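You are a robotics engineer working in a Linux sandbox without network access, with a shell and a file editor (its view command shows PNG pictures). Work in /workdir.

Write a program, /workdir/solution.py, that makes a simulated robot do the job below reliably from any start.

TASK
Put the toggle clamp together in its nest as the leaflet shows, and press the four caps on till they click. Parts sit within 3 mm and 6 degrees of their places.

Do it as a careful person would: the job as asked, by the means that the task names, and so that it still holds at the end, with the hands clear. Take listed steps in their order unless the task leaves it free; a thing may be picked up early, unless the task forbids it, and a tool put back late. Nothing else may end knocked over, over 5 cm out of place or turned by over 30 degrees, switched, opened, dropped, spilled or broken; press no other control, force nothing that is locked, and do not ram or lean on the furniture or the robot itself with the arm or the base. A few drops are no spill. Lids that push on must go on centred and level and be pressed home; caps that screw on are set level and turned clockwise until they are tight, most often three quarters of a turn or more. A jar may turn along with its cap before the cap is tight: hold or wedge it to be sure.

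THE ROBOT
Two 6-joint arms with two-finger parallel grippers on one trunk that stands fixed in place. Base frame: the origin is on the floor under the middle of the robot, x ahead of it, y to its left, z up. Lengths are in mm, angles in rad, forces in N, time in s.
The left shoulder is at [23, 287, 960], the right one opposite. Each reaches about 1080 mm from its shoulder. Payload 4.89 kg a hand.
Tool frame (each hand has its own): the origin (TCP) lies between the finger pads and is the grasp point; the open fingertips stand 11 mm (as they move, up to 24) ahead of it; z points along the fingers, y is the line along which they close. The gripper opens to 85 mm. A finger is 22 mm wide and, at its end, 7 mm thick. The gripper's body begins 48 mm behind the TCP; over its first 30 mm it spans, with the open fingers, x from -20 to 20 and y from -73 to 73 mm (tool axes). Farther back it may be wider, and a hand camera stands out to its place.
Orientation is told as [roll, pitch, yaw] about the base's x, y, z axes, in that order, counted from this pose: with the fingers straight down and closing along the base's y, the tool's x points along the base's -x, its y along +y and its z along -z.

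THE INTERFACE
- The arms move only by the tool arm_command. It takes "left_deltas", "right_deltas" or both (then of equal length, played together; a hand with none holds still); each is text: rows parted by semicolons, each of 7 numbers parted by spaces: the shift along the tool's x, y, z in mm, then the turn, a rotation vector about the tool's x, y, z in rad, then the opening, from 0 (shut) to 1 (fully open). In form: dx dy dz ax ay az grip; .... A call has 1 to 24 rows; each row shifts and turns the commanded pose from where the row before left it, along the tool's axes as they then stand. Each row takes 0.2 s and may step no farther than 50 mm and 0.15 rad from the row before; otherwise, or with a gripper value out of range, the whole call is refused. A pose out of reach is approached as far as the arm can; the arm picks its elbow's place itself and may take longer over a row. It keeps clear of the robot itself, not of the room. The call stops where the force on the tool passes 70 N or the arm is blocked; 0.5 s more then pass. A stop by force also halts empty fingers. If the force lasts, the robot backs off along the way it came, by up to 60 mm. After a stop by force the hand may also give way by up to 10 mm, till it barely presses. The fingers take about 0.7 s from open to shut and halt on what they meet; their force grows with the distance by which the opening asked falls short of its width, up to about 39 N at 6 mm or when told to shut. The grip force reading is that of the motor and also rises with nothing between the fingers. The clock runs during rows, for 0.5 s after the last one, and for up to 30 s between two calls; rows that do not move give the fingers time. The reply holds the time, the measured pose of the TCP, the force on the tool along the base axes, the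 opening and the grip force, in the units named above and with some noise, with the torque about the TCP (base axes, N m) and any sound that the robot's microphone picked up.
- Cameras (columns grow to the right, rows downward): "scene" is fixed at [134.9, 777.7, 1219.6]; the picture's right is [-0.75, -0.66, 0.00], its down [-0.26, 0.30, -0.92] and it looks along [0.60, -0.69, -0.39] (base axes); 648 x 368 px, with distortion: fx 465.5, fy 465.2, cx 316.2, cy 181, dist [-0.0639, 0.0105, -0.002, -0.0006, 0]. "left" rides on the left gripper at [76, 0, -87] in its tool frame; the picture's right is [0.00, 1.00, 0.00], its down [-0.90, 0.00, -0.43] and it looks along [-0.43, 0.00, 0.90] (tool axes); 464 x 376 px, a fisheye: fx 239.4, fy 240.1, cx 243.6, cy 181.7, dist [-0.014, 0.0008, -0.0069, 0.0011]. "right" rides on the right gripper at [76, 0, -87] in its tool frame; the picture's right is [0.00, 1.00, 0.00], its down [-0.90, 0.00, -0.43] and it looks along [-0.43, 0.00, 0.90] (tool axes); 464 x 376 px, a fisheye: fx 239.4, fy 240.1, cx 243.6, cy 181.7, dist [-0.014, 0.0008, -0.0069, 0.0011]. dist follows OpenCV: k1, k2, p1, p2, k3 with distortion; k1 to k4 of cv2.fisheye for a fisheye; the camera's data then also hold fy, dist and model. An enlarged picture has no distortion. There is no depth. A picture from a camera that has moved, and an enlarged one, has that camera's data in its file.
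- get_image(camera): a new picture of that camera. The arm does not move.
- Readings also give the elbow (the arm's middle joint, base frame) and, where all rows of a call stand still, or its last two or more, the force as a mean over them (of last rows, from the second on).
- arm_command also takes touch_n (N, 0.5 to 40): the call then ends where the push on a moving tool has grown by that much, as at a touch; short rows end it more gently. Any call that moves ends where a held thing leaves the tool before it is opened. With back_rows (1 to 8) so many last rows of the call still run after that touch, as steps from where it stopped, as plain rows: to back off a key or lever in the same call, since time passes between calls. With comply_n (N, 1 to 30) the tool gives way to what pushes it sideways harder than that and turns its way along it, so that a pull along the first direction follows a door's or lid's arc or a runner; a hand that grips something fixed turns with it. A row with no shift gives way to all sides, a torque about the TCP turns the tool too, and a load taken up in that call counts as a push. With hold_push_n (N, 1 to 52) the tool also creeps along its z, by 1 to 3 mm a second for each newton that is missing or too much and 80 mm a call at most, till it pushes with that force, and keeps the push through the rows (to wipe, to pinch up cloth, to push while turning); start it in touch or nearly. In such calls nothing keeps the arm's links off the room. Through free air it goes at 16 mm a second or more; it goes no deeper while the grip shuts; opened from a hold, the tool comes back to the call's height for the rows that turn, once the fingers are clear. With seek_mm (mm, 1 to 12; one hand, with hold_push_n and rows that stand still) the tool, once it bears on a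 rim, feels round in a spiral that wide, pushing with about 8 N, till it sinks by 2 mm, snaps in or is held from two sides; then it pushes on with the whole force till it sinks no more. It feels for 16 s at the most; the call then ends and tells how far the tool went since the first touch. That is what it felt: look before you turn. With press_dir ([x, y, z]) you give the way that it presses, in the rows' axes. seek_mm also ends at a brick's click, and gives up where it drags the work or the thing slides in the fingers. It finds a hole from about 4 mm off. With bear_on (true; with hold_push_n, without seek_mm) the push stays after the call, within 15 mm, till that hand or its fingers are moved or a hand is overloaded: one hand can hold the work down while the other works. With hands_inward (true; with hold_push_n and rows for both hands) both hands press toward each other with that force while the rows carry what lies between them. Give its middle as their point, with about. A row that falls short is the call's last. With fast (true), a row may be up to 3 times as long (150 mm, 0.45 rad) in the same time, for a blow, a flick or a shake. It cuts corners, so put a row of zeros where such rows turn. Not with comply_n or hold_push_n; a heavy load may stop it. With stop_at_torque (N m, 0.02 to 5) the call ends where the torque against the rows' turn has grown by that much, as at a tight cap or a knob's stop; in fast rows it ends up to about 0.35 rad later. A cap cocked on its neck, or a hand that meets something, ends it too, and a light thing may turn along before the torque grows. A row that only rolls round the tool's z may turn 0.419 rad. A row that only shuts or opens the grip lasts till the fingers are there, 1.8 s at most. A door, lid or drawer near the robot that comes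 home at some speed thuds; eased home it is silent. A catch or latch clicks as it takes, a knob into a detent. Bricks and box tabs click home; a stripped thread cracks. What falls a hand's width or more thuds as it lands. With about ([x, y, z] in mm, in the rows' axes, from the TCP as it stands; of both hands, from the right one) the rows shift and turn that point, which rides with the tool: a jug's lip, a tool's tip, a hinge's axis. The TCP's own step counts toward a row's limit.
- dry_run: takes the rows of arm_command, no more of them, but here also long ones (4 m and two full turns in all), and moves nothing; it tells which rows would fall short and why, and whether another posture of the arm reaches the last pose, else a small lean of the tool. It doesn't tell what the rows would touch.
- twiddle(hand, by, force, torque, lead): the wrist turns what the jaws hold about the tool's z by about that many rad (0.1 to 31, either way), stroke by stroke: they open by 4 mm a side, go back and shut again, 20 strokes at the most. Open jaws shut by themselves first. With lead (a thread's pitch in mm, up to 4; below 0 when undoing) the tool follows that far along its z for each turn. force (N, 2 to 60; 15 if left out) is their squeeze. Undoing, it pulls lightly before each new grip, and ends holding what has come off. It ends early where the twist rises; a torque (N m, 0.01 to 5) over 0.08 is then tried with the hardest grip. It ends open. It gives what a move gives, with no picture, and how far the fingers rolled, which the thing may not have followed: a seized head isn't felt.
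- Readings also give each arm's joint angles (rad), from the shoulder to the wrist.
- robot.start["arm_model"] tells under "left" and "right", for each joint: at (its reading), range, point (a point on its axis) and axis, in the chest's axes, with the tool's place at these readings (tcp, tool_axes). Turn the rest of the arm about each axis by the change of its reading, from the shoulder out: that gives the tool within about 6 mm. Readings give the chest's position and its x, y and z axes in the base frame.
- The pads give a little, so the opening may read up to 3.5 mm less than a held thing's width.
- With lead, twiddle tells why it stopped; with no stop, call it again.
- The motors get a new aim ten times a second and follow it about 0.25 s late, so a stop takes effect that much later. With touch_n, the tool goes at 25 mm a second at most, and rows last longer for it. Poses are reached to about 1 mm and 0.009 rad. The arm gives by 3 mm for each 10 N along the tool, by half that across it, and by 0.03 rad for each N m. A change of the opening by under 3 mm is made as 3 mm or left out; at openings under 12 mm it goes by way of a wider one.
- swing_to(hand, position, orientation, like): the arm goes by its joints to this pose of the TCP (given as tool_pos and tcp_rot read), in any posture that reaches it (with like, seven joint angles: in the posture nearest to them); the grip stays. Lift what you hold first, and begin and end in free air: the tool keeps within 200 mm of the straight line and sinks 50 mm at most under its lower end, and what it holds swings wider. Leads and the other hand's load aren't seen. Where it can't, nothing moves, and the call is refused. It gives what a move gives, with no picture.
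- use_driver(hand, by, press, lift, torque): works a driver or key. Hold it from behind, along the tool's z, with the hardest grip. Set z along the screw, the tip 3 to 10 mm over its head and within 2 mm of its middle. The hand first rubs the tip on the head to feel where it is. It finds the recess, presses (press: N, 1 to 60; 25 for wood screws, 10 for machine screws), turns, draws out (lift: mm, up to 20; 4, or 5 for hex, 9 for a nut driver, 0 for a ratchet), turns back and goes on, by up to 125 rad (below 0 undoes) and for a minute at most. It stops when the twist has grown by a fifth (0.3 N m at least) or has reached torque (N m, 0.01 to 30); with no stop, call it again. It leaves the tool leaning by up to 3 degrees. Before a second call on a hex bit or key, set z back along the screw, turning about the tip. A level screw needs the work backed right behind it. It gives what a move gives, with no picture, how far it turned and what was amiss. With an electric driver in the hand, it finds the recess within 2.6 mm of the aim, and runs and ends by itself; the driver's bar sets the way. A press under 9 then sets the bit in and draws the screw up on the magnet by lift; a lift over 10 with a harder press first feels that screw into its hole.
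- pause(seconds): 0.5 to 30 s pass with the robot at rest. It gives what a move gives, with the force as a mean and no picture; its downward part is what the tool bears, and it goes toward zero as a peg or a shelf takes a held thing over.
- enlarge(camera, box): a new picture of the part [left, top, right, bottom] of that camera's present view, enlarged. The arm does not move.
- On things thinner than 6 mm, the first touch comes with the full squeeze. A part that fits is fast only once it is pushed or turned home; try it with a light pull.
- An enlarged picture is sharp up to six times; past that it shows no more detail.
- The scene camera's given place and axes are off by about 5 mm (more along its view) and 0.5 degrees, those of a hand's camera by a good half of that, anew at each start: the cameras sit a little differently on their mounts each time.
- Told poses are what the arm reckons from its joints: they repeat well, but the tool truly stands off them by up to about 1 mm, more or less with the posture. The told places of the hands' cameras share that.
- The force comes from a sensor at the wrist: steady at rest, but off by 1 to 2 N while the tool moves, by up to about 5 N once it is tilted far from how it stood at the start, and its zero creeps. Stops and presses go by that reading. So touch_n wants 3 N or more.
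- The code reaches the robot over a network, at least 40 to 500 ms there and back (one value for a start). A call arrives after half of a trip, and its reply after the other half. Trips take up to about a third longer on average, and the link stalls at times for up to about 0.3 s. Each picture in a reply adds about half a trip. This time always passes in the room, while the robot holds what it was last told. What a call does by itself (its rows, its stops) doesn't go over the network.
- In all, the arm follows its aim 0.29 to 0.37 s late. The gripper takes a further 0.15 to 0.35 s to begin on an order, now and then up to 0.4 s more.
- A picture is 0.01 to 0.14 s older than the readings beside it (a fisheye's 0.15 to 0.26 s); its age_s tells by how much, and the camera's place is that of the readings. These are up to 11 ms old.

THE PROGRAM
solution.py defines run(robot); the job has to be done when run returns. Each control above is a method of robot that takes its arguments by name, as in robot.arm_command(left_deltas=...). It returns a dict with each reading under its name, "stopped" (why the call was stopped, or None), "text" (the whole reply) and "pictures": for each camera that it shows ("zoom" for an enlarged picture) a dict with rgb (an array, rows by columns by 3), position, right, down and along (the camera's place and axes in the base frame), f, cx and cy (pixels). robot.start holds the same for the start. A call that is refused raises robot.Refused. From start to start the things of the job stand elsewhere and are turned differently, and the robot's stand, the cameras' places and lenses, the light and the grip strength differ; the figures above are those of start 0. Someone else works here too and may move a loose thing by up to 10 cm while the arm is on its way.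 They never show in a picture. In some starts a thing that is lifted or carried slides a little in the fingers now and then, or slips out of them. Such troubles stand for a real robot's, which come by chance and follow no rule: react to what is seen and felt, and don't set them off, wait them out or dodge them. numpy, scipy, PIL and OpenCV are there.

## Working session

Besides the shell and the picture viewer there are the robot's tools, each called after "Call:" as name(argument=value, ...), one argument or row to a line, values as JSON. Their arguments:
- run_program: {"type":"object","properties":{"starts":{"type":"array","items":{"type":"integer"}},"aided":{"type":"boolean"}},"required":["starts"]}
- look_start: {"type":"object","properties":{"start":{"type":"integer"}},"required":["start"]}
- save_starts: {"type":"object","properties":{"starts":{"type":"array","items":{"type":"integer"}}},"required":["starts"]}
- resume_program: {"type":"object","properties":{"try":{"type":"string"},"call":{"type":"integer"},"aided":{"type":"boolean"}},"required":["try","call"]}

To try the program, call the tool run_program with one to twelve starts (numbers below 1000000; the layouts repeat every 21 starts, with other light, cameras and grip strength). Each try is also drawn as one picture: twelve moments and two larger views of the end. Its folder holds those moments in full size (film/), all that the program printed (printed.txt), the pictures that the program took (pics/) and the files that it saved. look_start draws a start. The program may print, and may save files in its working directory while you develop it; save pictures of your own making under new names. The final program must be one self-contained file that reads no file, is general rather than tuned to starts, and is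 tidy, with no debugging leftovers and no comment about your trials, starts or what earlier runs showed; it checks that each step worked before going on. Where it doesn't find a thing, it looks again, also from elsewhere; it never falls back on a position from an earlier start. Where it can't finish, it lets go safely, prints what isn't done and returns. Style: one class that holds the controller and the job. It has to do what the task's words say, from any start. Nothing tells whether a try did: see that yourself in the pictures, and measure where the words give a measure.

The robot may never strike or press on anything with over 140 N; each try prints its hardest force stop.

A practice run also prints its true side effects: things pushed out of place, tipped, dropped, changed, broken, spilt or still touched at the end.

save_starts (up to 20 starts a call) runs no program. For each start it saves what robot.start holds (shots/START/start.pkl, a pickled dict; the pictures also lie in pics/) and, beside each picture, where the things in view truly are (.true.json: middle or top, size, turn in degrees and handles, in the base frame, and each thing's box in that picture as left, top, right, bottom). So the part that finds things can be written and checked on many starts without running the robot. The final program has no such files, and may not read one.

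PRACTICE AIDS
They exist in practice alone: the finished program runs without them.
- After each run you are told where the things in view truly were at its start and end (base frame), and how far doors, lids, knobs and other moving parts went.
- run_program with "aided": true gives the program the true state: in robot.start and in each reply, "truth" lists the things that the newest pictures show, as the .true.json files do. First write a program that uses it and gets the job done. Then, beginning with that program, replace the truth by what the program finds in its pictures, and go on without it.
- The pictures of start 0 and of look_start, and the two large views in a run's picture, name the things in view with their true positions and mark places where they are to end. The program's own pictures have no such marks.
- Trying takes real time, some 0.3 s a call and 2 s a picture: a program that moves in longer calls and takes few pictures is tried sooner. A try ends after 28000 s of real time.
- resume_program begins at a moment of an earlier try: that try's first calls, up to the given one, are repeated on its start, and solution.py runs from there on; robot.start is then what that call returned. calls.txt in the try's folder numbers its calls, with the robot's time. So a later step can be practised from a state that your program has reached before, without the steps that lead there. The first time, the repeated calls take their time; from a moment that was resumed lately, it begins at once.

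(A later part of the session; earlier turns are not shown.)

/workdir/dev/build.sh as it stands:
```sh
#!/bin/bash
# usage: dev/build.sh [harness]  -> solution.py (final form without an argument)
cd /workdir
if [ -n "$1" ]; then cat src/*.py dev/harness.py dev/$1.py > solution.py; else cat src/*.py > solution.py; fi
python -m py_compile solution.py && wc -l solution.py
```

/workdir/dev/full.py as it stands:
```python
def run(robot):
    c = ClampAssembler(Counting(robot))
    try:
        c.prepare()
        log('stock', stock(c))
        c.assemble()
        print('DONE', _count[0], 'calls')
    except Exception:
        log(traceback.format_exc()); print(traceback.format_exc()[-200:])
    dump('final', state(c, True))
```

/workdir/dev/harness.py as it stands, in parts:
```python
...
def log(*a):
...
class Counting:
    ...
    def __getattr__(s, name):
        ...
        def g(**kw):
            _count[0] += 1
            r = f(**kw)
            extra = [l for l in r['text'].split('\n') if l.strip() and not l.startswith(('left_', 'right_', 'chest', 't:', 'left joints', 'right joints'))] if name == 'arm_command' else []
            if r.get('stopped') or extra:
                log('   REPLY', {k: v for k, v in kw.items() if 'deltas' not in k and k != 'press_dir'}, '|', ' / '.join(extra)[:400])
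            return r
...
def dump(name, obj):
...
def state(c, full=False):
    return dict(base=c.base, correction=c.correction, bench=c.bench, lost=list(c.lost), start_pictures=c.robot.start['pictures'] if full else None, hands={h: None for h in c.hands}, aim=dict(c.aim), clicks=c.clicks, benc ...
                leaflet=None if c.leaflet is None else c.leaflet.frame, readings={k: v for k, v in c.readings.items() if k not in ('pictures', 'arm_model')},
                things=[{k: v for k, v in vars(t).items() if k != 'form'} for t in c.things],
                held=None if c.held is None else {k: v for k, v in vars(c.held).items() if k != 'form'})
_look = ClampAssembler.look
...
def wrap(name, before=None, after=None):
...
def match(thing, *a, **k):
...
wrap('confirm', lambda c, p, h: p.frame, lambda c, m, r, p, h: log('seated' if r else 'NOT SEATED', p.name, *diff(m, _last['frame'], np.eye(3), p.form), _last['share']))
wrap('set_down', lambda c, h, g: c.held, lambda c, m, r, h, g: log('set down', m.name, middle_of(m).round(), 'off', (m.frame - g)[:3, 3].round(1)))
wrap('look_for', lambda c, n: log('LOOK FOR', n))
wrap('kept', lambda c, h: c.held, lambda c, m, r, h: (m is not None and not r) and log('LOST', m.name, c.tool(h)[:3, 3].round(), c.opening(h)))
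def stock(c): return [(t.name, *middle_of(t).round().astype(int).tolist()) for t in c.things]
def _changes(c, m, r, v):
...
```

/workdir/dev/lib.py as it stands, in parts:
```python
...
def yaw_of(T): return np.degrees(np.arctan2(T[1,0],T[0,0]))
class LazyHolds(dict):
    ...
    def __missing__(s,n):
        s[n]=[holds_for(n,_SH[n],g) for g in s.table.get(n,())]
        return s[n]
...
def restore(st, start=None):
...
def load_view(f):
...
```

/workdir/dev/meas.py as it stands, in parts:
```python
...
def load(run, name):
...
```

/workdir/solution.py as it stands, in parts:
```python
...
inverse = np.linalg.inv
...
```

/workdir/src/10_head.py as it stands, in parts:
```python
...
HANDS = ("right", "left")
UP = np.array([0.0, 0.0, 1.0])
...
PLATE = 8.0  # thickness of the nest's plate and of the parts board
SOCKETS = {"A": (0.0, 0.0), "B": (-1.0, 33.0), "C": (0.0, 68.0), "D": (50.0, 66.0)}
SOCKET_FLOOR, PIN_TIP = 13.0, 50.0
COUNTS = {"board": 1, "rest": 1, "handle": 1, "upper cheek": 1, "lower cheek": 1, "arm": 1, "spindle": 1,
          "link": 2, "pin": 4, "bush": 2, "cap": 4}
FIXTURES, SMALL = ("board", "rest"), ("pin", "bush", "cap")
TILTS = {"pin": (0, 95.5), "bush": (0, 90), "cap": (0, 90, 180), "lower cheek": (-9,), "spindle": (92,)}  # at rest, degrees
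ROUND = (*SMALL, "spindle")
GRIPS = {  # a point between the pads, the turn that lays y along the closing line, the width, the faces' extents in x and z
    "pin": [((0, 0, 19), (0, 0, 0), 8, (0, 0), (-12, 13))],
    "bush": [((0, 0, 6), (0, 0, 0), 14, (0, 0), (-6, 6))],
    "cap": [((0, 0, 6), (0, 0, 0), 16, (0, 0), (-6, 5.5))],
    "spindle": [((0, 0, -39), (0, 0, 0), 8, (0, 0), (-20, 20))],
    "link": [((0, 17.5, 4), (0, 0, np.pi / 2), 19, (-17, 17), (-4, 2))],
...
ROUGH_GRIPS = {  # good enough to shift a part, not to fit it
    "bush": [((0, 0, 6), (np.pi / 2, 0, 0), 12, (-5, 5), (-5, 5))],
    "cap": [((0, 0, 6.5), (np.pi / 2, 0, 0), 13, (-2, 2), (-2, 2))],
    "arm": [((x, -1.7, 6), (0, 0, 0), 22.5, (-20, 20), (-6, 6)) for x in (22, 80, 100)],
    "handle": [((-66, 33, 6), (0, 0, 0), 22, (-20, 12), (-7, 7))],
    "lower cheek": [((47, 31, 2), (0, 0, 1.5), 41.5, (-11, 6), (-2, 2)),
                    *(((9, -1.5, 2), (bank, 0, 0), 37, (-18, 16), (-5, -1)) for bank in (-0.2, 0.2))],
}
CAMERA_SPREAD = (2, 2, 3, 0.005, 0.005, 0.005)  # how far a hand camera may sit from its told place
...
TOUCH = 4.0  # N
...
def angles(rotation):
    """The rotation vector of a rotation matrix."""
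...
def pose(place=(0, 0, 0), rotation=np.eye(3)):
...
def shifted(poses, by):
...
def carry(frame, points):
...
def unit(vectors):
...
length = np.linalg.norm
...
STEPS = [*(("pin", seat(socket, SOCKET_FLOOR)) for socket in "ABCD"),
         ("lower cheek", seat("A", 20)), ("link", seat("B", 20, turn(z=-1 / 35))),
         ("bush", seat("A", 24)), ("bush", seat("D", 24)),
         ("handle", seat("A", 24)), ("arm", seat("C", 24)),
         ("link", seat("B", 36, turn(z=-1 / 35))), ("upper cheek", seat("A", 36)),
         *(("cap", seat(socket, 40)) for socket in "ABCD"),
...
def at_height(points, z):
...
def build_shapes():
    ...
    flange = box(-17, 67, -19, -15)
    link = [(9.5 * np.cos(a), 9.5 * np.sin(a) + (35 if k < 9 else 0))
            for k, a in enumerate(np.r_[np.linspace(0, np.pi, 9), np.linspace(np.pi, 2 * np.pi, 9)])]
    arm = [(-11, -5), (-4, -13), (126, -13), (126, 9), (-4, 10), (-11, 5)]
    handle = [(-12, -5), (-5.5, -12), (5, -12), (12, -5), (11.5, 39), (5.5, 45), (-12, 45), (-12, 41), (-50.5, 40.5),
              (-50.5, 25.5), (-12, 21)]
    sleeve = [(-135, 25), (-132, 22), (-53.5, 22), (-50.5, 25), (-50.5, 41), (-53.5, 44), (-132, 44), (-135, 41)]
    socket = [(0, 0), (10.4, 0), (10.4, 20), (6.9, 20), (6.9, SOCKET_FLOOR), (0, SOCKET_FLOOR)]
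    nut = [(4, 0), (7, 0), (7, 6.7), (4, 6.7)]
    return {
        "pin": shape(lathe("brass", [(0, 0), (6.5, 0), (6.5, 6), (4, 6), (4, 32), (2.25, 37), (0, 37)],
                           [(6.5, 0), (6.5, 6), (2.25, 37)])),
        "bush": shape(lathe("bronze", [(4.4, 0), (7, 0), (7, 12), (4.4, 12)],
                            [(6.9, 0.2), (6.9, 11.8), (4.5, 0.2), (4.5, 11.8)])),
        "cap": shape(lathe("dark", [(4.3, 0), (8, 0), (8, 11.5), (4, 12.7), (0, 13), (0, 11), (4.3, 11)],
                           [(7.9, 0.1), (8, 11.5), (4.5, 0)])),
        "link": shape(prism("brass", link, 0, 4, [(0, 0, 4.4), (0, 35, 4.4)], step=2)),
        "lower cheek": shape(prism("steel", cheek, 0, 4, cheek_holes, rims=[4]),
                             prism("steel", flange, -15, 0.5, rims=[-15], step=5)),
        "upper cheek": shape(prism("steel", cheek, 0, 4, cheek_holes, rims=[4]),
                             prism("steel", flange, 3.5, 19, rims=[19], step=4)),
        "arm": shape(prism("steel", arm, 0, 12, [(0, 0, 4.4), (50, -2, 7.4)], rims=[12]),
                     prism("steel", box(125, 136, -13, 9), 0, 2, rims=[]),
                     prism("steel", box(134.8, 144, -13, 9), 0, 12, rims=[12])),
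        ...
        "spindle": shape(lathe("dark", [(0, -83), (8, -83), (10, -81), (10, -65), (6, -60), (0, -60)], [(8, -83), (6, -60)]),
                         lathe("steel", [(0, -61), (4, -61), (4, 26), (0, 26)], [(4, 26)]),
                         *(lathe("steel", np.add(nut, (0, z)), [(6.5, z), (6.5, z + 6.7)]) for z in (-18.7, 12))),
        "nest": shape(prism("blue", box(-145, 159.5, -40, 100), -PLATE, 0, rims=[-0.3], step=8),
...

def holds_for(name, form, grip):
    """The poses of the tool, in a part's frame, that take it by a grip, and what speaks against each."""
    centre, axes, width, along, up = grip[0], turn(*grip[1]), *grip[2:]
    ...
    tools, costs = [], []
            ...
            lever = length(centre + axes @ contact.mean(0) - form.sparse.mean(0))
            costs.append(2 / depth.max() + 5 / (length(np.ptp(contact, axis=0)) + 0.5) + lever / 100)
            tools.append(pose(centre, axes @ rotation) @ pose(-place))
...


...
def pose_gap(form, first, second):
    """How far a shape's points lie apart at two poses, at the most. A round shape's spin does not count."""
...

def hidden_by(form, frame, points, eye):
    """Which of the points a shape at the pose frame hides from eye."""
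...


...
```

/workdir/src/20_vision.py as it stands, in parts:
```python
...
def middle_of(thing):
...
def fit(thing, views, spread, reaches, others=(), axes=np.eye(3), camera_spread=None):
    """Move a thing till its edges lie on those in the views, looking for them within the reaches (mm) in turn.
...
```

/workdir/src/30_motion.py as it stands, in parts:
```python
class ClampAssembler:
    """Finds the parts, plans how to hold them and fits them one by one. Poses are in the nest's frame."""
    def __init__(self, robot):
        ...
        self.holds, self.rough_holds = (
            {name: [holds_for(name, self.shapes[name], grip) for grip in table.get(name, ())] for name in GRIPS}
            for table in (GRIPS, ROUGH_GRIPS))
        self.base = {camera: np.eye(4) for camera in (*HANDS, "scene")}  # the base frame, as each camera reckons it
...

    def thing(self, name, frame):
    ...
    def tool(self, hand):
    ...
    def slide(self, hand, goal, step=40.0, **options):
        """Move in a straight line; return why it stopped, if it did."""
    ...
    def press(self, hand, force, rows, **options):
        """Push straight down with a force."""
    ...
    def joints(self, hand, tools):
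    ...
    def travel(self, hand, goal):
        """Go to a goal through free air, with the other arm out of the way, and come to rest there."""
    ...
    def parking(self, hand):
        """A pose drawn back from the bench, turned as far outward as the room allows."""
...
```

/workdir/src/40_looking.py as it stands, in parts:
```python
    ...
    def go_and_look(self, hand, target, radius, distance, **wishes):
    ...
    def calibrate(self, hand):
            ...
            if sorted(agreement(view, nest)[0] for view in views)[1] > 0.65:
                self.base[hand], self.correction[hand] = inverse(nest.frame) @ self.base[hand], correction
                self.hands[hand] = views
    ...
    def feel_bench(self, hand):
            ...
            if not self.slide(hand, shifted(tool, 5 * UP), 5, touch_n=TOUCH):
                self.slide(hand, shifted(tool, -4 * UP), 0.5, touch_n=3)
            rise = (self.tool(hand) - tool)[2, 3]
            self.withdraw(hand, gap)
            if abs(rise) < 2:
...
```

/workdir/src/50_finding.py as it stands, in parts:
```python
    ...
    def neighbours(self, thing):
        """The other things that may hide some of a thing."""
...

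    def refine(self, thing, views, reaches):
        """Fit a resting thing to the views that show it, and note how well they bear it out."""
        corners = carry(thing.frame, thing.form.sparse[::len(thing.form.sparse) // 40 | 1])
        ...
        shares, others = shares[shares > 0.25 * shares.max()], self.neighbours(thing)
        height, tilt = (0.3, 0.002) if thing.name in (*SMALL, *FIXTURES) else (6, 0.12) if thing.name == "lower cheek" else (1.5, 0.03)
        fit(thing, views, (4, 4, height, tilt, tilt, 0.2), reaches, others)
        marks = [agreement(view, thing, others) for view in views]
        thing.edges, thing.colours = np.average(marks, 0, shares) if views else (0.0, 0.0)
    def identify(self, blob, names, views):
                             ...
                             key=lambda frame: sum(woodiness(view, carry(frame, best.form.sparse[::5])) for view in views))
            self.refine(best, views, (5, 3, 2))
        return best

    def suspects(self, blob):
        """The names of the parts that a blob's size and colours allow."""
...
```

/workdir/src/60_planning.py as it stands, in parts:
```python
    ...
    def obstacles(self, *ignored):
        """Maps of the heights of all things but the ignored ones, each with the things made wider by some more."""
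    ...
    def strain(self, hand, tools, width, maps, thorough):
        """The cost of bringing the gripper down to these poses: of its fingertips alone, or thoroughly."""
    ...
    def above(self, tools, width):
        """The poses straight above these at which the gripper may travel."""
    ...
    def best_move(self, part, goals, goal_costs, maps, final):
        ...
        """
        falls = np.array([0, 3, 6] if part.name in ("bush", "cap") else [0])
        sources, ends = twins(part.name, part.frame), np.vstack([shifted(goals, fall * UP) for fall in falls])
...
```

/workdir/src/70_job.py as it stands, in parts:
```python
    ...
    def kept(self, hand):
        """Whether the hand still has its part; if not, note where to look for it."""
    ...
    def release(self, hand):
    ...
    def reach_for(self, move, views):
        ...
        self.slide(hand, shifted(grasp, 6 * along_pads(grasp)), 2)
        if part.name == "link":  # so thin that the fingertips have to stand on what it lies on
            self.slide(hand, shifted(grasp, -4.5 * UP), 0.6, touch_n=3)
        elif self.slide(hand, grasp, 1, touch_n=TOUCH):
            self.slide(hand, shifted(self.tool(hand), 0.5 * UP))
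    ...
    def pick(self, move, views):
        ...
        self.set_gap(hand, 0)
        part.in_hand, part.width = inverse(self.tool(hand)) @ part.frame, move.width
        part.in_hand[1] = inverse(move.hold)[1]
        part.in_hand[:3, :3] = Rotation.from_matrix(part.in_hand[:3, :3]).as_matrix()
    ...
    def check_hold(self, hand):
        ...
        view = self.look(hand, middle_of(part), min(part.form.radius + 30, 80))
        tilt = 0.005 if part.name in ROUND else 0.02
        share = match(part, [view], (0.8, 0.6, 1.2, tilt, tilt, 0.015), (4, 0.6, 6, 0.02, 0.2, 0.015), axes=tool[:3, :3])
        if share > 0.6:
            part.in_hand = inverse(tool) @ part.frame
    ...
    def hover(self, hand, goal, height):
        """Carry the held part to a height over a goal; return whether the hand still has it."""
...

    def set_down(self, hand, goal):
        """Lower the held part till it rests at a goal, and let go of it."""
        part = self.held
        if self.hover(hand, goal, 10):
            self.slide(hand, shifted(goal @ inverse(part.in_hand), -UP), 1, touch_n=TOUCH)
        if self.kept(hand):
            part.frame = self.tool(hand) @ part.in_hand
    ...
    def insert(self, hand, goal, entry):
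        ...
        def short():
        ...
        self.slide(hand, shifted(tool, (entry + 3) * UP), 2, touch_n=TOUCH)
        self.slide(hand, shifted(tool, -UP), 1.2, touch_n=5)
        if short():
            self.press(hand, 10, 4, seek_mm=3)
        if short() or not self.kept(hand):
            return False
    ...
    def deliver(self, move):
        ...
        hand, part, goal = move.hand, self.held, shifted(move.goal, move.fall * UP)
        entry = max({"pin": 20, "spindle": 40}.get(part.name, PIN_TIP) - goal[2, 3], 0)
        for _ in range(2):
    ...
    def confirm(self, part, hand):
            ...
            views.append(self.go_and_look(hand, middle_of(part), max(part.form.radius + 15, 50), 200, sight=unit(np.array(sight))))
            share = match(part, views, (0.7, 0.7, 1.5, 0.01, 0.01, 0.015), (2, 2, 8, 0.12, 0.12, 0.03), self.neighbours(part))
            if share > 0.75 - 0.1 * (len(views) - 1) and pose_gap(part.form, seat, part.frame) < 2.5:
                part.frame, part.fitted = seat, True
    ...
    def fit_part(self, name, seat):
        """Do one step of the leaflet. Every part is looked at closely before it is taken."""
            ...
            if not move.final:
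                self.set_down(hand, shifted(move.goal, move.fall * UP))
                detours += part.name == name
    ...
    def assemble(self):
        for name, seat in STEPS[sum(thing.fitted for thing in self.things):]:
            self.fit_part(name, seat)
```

View /tmp/m.png

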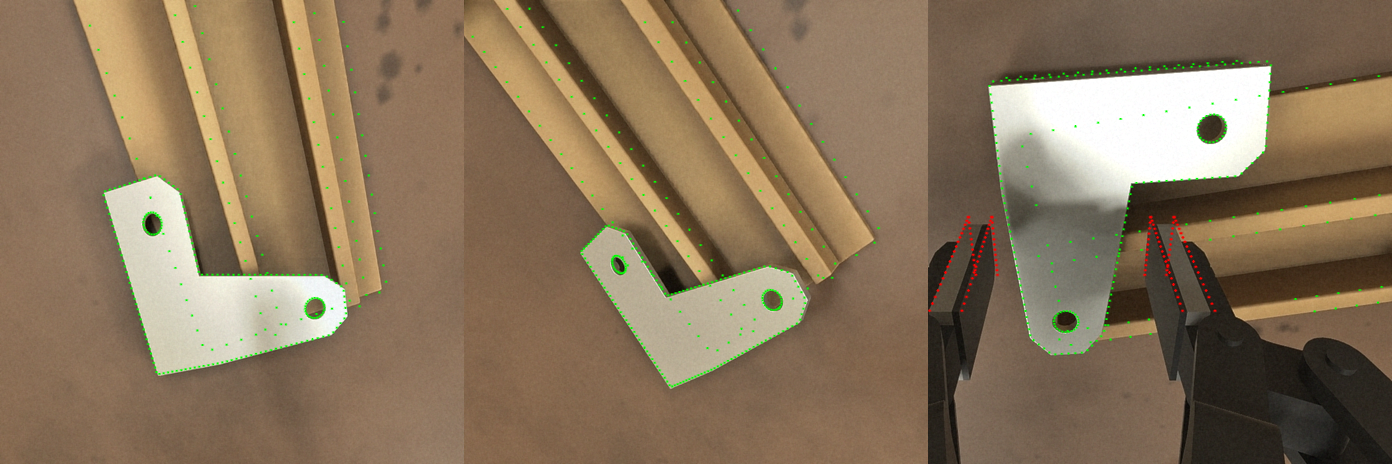

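```bash
cd /workdir; export OMP_NUM_THREADS=1 OPENBLAS_NUM_THREADS=1
cat > /tmp/t.py <<'E'
exec(open('/workdir/dev/lib.py').read())
v,st=load_view('runs/011_start37/v0177.pkl'); c=restore(pickle.load(open('runs/011_start37/s0172.pkl','rb')))
st=load_view('runs/011_start37/v0180.pkl')[1]; c=restore(st)
p=[t for t in c.things if t.name=='lower cheek'][0]
print(p.frame, carry(inverse(c.base['left']),middle_of(p)), np.degrees(angles(p.frame[:3,:3])), yaw_of(inverse(c.base['left'])))
maps=c.obstacles(p)
for bank,up,w in [(0,(-2,2),35),(0.1,(-4,0),36),(-0.1,(-4,0),36),(0.15,(-4,0),36),(-0.15,(-4,0),36),(0.2,(-5,-1),37),(-0.2,(-5,-1),37),(0.3,(-6,-2),37),(-0.3,(-6,-2),37)]:
    h=holds_for('lower cheek',p.form,((9,-1.5,2),(bank,0,0),w,(-18,16),up))
    T=p.frame@h.tools
    for hand in c.hands:
        j,e=c.joints(hand,T); j2,e2=c.joints(hand,c.above(T,w))
        a=c.strain(hand,T,w,maps,False); b=c.strain(hand,T,w,maps,True)
        if e.any(): print(bank,hand,len(T),'easy',e.sum(),(e&e2).sum(),'tips',np.isfinite(a).sum(),'all',np.isfinite(b).sum(),(b+h.costs).min().round(2),'max elbow',j[:,2].max().round(2))
E
python /tmp/t.py
```

```text
[[  -0.98   -0.17    0.02 -361.94]
 [   0.17   -0.97    0.19  159.84]
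 [  -0.01    0.19    0.98    9.4 ]
 [   0.      0.      0.      1.  ]] [919.62 361.74 756.81] [  0.43  16.03 169.28] -89.74070727930484
-0.1 left 1664 easy 1034 374 tips 326 all 38 2.4 max elbow 0.4
-0.15 left 1624 easy 1344 1112 tips 1036 all 54 2.24 max elbow 0.52
-0.2 left 1442 easy 1382 1286 tips 1168 all 0 inf max elbow 0.62
-0.3 left 1264 easy 1264 1264 tips 962 all 0 inf max elbow 0.8
```

```bash
cd /workdir; for r in runs/009* runs/010* runs/011_start{21,23,27,37,39}; do echo "== $r"; grep -hE "LOST|left the|slid|in hand" $r/log.txt | awk '/in hand/{gsub(/[][]/," "); if (($5^2+$6^2+$7^2)>6 || ($8^2+$9^2+$10^2)>10) print; next} {print}' | cut -c1-220 | head -12; done
```

```text
== runs/009_start1
[209 117]    REPLY {'touch_n': 4.0} | right joints allow a turn about the tool's z of: [2.618, -3.316] / stopped in row 5 (right hand): the held thing left the tool; the commanded pose is now the measured one
== runs/009_start18
== runs/009_start5
[196 91]    REPLY {} | right joints allow a turn about the tool's z of: [3.491, -2.443] / stopped in row 1 (right hand): the held thing left the tool; the commanded pose is now the measured one
== runs/010_start18
== runs/010_start2
== runs/010_start5
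== runs/011_start21
 147 103  in hand  -1.1 -0.   1.7   -0.8 -4.4 -0.8  0.92
 487 280  in hand   1.6 -0.  -2.8    0.2 -6.1 -0.1  1.0
== runs/011_start23
 70 94  in hand  -0.8  0.   3.8    0.2 -0.9 -0.   0.98
 88 96  in hand  -1.6  0.6  2.2    0.2 -0.5 -0.1  1.0
 107 97  in hand  -1.3  0.3  2.9    0.2 -0.8 -0.   1.0
 125 100  in hand  -1.7  0.5  2.6    0.1 -0.9 -0.1  0.96
 311 167  in hand  -1.3 -0.6  9.9    0.8 -1.3  0.   0.97
== runs/011_start27
 667 443  in hand   0.   0.3 -2.5    0.5 -8.8 -0.1  0.91
== runs/011_start37
 128 156  in hand  -1.8 -0.6  2.6   -0.4 -0.5  0.   1.0
 147 157  in hand  -1.2 -0.5  2.4   -0.4 -1.1  0.   1.0
 165 159  in hand  -1.5 -0.3  2.    -0.  -0.8  0.   1.0
 712 476  in hand   0.  -0.4 -3.     0.3 -8.8  0.1  0.84
 741 483  in hand   0.1 -0.  -2.1   -0.7 -6.1 -0.   0.86
== runs/011_start39
 107 99  in hand  -1.1 -0.5  2.5   -0.1 -1.2  0.   1.0
```

```bash
cd /workdir; export OMP_NUM_THREADS=1 OPENBLAS_NUM_THREADS=1
python - <<'E'
def sub(p, *pairs):
    s=open(p).read()
    for a,b in pairs:
        assert s.count(a)==1,(p,a,s.count(a))
        s=s.replace(a,b)
    open(p,'w').write(s)
sub('src/10_head.py',
 ("SOCKET_FLOOR, PIN_TIP = 13.0, 50.0","SOCKET_FLOOR, PIN_TIP = 13.0, 49.0"),
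 ('"pin": (0, 95.5)','"pin": (0, 95.8)'),
 ('''    "lower cheek": [((47, 31, 2), (0, 0, 1.5), 41.5, (-11, 6), (-2, 2)),
                    *(((9, -1.5, 2), (bank, 0, 0), 37, (-18, 16), (-5, -1)) for bank in (-0.2, 0.2))],
''','''    "lower cheek": [((9, -1.5, 2), (bank, 0, 0), 36, (-18, 16), (-4, 0)) for bank in (-0.15, -0.1, 0.1, 0.15)],
'''),
 ('''[(0, 0), (6.5, 0), (6.5, 6), (4, 6), (4, 32), (2.25, 37), (0, 37)],
                           [(6.5, 0), (6.5, 6), (2.25, 37)])),''','''[(0, 0), (6.55, 0), (6.55, 6.1), (4, 6.1), (4, 31), (2.25, 36), (0, 36)],
                           [(6.55, 0), (6.55, 6.1), (2.25, 36)])),'''),
 ("(4.5, 0.2), (4.5, 11.8)])),","(4.7, 0.2), (4.7, 11.8)])),"),
 ("nut = [(4, 0), (7, 0), (7, 6.7), (4, 6.7)]","nut = [(4, 0), (6.8, 0), (6.8, 6.7), (4, 6.7)]"),
 ("[(0, -61), (4, -61), (4, 26), (0, 26)], [(4, 26)]","[(0, -61), (4, -61), (4, 25.3), (0, 25.3)], [(3.8, 25.3)]"),
 ("for z in (-18.7, 12))),","for z in (-18.4, 11.7))),"),
 ('"pin": [((0, 0, 19), (0, 0, 0), 8, (0, 0), (-12, 13))],','"pin": [((0, 0, 19), (0, 0, 0), 8, (0, 0), (-12, 12))],'),
 ('''COUNTS = {"board": 1, "rest": 1, "handle": 1, "upper cheek": 1, "lower cheek": 1, "arm": 1, "spindle": 1,
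          "link": 2, "pin": 4, "bush": 2, "cap": 4}
''',''),
 ('''def holds_for(name, form, grip):
''','''def holds_for(name, form, grip, handicap):
'''),
 ("costs.append(2 / depth.max()","costs.append(handicap + 2 / depth.max()"),
 ('''def hidden_by(form''','''def lies_in(part, seat):
    """Whether a part lies in a seat. The upper cheek tips about its two pins till the caps hold it down."""
    if part.name == "upper cheek":
        holes = at_height([SOCKETS["A"], SOCKETS["D"]], 0)
        return length(carry(part.frame, holes) - carry(seat, holes), axis=1).max() < 4.5
    return pose_gap(part.form, seat, part.frame) < 3


def hidden_by(form'''),
)
sub('src/30_motion.py',
 ('''            {name: [holds_for(name, self.shapes[name], grip) for grip in table.get(name, ())] for name in GRIPS}
            for table in (GRIPS, ROUGH_GRIPS))''','''            {name: [holds_for(name, self.shapes[name], grip, handicap) for grip in table.get(name, ())] for name in GRIPS}
            for table, handicap in ((GRIPS, 0.0), (ROUGH_GRIPS, 0.4)))'''),
)
sub('src/40_looking.py',
 ('''                self.slide(hand, shifted(tool, -4 * UP), 0.5, touch_n=3)
''','''                self.slide(hand, shifted(tool, -4 * UP), 0.5, touch_n=3)
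                self.slide(hand, shifted(self.tool(hand), -1.5 * UP))
'''))
sub('src/50_finding.py',
 ('''        height, tilt = (0.3, 0.002) if thing.name in (*SMALL, *FIXTURES) else (6, 0.12) if thing.name == "lower cheek" else (1.5, 0.03)
        fit(thing, views, (4, 4, height, tilt, tilt, 0.2), reaches, others)
''','''        height, tilt = (6, 0.12) if thing.name == "lower cheek" else (0.3, 0.002 if thing.name in (*SMALL, *FIXTURES) else 0.03)
        spread = np.array([4, 4, height, tilt, tilt, 0.2])
        if reaches is None:
            match(thing, views, spread / 2, spread * (1, 1, 1, 1, 1, 0.3), others)
        else:
            fit(thing, views, spread, reaches, others)
'''),
 ('''    def refine(self, thing, views, reaches):
        """Fit a resting thing to the views that show it, and note how well they bear it out."""''',
  '''    def refine(self, thing, views, reaches=None):
        """Fit a resting thing to the views that show it (without reaches, thoroughly) and note how well they bear it out."""'''),
 ('''            self.refine(best, views, (5, 3, 2))
''','''            self.refine(best, views, (5, 3, 2))
        elif best is not None and best.name == "lower cheek":
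            self.refine(best, views)
'''),
)
sub('src/60_planning.py',
 ('''falls = np.array([0, 3, 6] if part.name in ("bush", "cap") else [0])''','''falls = np.array([0, 3, 6] if part.name == "bush" or part.name == "cap" and not final else [0])'''))
sub('src/70_job.py',
 ('''        if part.name == "link":  # so thin that the fingertips have to stand on what it lies on
            self.slide(hand, shifted(grasp, -4.5 * UP), 0.6, touch_n=3)
''','''        if part.name == "link" or part.name == "lower cheek" and not move.final:  # thin, so held as low as may be
            self.slide(hand, shifted(grasp, -4.5 * UP), 0.6, touch_n=3)
'''),
 ('''        part.in_hand, part.width = inverse(self.tool(hand)) @ part.frame, move.width
''','''        part.in_hand, part.width, part.move = inverse(self.tool(hand)) @ part.frame, move.width, move
'''),
 ('''        tilt = 0.005 if part.name in ROUND else 0.02
        share = match(part, [view], (0.8, 0.6, 1.2, tilt, tilt, 0.015), (4, 0.6, 6, 0.02, 0.2, 0.015), axes=tool[:3, :3])
''','''        across, sight = tool[:3, 1], middle_of(part) - view.camera[:3, 3]
        depth = unit(sight - across * (across @ sight))
        tilt = 0.005 if part.name in ROUND else 0.02
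        share = match(part, [view], (0.8, 0.6, 0.15, tilt, tilt, 0.01), (5, 0.6, 5, 0.02, 0.2, 0.02),
                      axes=np.c_[np.cross(across, depth), across, depth])
'''),
 ('''    def set_down(self, hand, goal):
        """Lower the held part till it rests at a goal, and let go of it."""
        part = self.held
        if self.hover(hand, goal, 10):
            self.slide(hand, shifted(goal @ inverse(part.in_hand), -UP), 1, touch_n=TOUCH)
''','''    def set_down(self, hand, goal, fall=0):
        """Lower the held part till it rests at a goal, or is a fall above it, and let go of it."""
        part = self.held
        if self.hover(hand, goal, fall + 12):
            self.slide(hand, shifted(goal @ inverse(part.in_hand), (fall - 1 if fall else -5) * UP), 0.8, touch_n=TOUCH)
'''),
 ("self.set_down(hand, shifted(move.goal, move.fall * UP))","self.set_down(hand, move.goal, move.fall)"),
 ('''        self.slide(hand, shifted(tool, -UP), 1.2, touch_n=5)
        if short():
            self.press(hand, 10, 4, seek_mm=3)
''','''        if part.name == "spindle":  # it would turn in the fingers under a push, so it tries places along its axis
            for offset in (0, 0.9, -0.9, 1.8, -1.8):
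                if short():
                    trial = shifted(tool, offset * goal[:3, 2])
                    self.slide(hand, shifted(self.tool(hand), 2.5 * UP), 1)
                    self.slide(hand, shifted(trial, (entry + 1) * UP), 1)
                    self.slide(hand, shifted(trial, -UP), 0.6, touch_n=3)
        else:
            self.slide(hand, shifted(tool, -UP), 1.2, touch_n=5)
            if short():
                self.press(hand, 10, 4, seek_mm=3)
'''),
 ('''{"pin": 20, "spindle": 40}''','''{"pin": 20, "spindle": 43}'''),
 ("and pose_gap(part.form, seat, part.frame) < 2.5:","and lies_in(part, seat):"),
 ("(2, 2, 8, 0.12, 0.12, 0.03)","(2, 2, 8, 0.15, 0.15, 0.03)"),
 ('''        for name, seat in STEPS[sum(thing.fitted for thing in self.things):]:
            self.fit_part(name, seat)
''','''        for name, seat in self.steps_left():
            self.fit_part(name, self.arm_shift() @ seat if name == "spindle" else seat)

    def steps_left(self):
        return STEPS[sum(thing.fitted for thing in self.things):]

    def arm_shift(self):
        """How the arm, which has play on its pins, lies off its seat."""
        arm = next(thing for thing in self.things if thing.name == "arm" and thing.fitted)
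        seat, end = arm.frame, carry(arm.frame, (115, -2, 12))
        view = self.go_and_look(next(iter(self.hands)), end, 50, 190)
        fit(arm, [view], (0.3, 1.5, 0.05, 1e-3, 1e-3, 0.015), (2.5, 2, 1.4, 1, 0.7, 0.5), self.neighbours(arm))
        found, arm.frame = arm.frame, seat
        return pose(carry(found, (130.4, -2, 6)) - carry(seat, (130.4, -2, 6)))

    def let_go(self):
        """Put a held part back where it was taken, or else down where it is."""
        if self.held is None:
            return
        hand = self.held.move.hand
        try:
            self.set_down(hand, self.held.move.source)
        except (RuntimeError, self.robot.Refused):
            if self.kept(hand):
                self.slide(hand, shifted(self.tool(hand), -(self.tool(hand)[2, 3] + PLATE) * UP), 4, touch_n=TOUCH)
                self.lost.append(self.tool(hand)[:3, 3] * (1, 1, 0))
                self.release(hand)

    def attempt(self, *tasks):
        """Do some tasks in turn; return whether all of them ended well."""
        try:
            for task in tasks:
                task()
        except (RuntimeError, self.robot.Refused) as trouble:
            print(f"Trouble: {trouble}.")
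            return False
        return True

    def run(self):
        if any(self.attempt(self.prepare) for _ in range(2)):
            if not self.attempt(self.assemble):
                any(self.attempt(self.let_go, self.survey, self.assemble) for _ in range(2))
            self.attempt(self.let_go, lambda: self.travel(HANDS[0], self.parking(HANDS[0])))
        undone = [f"fit the {name}" for name, _ in self.steps_left()]
        undone += ["click a cap home" for thing in self.things if thing.name == "cap" and thing.fitted and not thing.clicked]
        print(f"Not done: {', '.join(undone)}." if undone else "The clamp is assembled and its four caps have clicked.")
'''),
)
sub('dev/lib.py',("holds_for(n,_SH[n],g) for","holds_for(n,_SH[n],g,0.4*(s.table is ROUGH_GRIPS)) for"))
sub('dev/harness.py',
 ("'left joints', 'right joints'))]","'left joints', 'right joints', 'stops so far'))]"),
 ("wrap('set_down', lambda c, h, g: c.held, lambda c, m, r, h, g:","wrap('set_down', lambda c, h, g, f=0: c.held, lambda c, m, r, h, g, f=0:"),
 ("wrap('look_for',","wrap('arm_shift', None, lambda c, m, r: log('arm shift', r[:3, 3]))\nwrap('attempt', None, lambda c, m, r, *t: r or log('TROUBLE', _trouble[-1:]))\n_trouble = []\n_print = print\ndef print(*a, **k):\n    if 'file' not in k: _trouble.append(traceback.format_exc()[-900:])\n    _print(*a, **k)\nwrap('look_for',"),
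 ("def stock(c):","wrap('prepare', None, lambda c, m, r: log('stock', stock(c)))\ndef stock(c):"),
)
open('dev/full.py','w').write('''def run(robot):
    c = ClampAssembler(Counting(robot))
    try:
        c.run()
    except Exception:
        log('CRASH', traceback.format_exc()); print(traceback.format_exc()[-200:])
    log('END')
    dump('final', state(c, True))
''')
s=open('dev/harness.py').read()
s=s.replace("{k: v for k, v in vars(t).items() if k != 'form'}","{k: v for k, v in vars(t).items() if k not in ('form', 'move')}").replace("{k: v for k, v in vars(c.held).items() if k != 'form'}","{k: v for k, v in vars(c.held).items() if k not in ('form', 'move')}")
open('dev/harness.py','w').write(s)
E
grep -n "COUNTS" src/*.py; dev/build.sh full; grep -n "spindle" runs/011_start{21,23,27,37}/log.txt | grep -v STOCK | grep -v "stock" | cut -c1-150
```

```text
1758 solution.py
runs/011_start21/log.txt:194:[538 287] STEP spindle [130.4  66.   30. ]
runs/011_start21/log.txt:195:[540 290] MOVE spindle right final cost 0.8 fall 0 from [-227. -131.    0.] tilts [4, 0]
runs/011_start21/log.txt:201:[556 296] seated spindle [-0.4  0.4  0.2] [ 0.2 -0.  -0.8] 0.79
runs/011_start23/log.txt:166:[424 198] STEP spindle [130.4  66.   30. ]
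runs/011_start23/log.txt:167:[427 201] MOVE spindle left final cost 0.8 fall 0 from [-339. -103.    0.] tilts [4, 8]
runs/011_start23/log.txt:173:[443 206] seated spindle [-0.5 -0.2  0.4] [ 0.1 -0.  -1.1] 0.79
runs/011_start27/log.txt:232:[648 436] STEP spindle [130.4  66.   30. ]
runs/011_start27/log.txt:233:[650 440] MOVE spindle right final cost 0.7 fall 0 from [-249. -127.    0.] tilts [3, 0]
runs/011_start27/log.txt:244:[673 445] seated spindle [ 0.  -0.2  0.4] [0.3 0.  0.2] 0.85
runs/011_start37/log.txt:595:[693 469] STEP spindle [130.4  66.   30. ]
runs/011_start37/log.txt:597:[695 472] MOVE spindle right final cost 0.7 fall 0 from [-196. -156.    0.] tilts [4, 0]
runs/011_start37/log.txt:629:[722 476] set down spindle [-196. -156.    2.] off [-0.   0.2  1.3]
runs/011_start37/log.txt:631:[724 479] MOVE spindle right final cost 0.7 fall 0 from [-197. -156.    0.] tilts [3, 0]
runs/011_start37/log.txt:659:[748 483] seated spindle [-0.5  1.6  0.6] [-0.2 -0.   0.2] 0.89
```

```bash
cd /workdir; sed -i 's/self.base\[hand\], self.correction\[hand\] = inverse(nest.frame) @ self.base\[hand\], correction/self.base[hand] = inverse(nest.frame) @ self.base[hand]\n                self.correction[hand] = self.correction[hand] @ correction/' src/40_looking.py; dev/build.sh full
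cat > /tmp/mon.sh <<'E'
while true; do echo "$(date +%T) $(free -m | awk '/Mem/{print $3}') $(ps -eo rss,cmd --sort=-rss | grep -i python | grep -v grep | awk '{printf "%d ", $1/1024}')" >> /tmp/mon.txt; sleep 20; done
E
rm -f /tmp/mon.txt; setsid nohup bash /tmp/mon.sh >/dev/null 2>&1 &
```

```text
1759 solution.py
```

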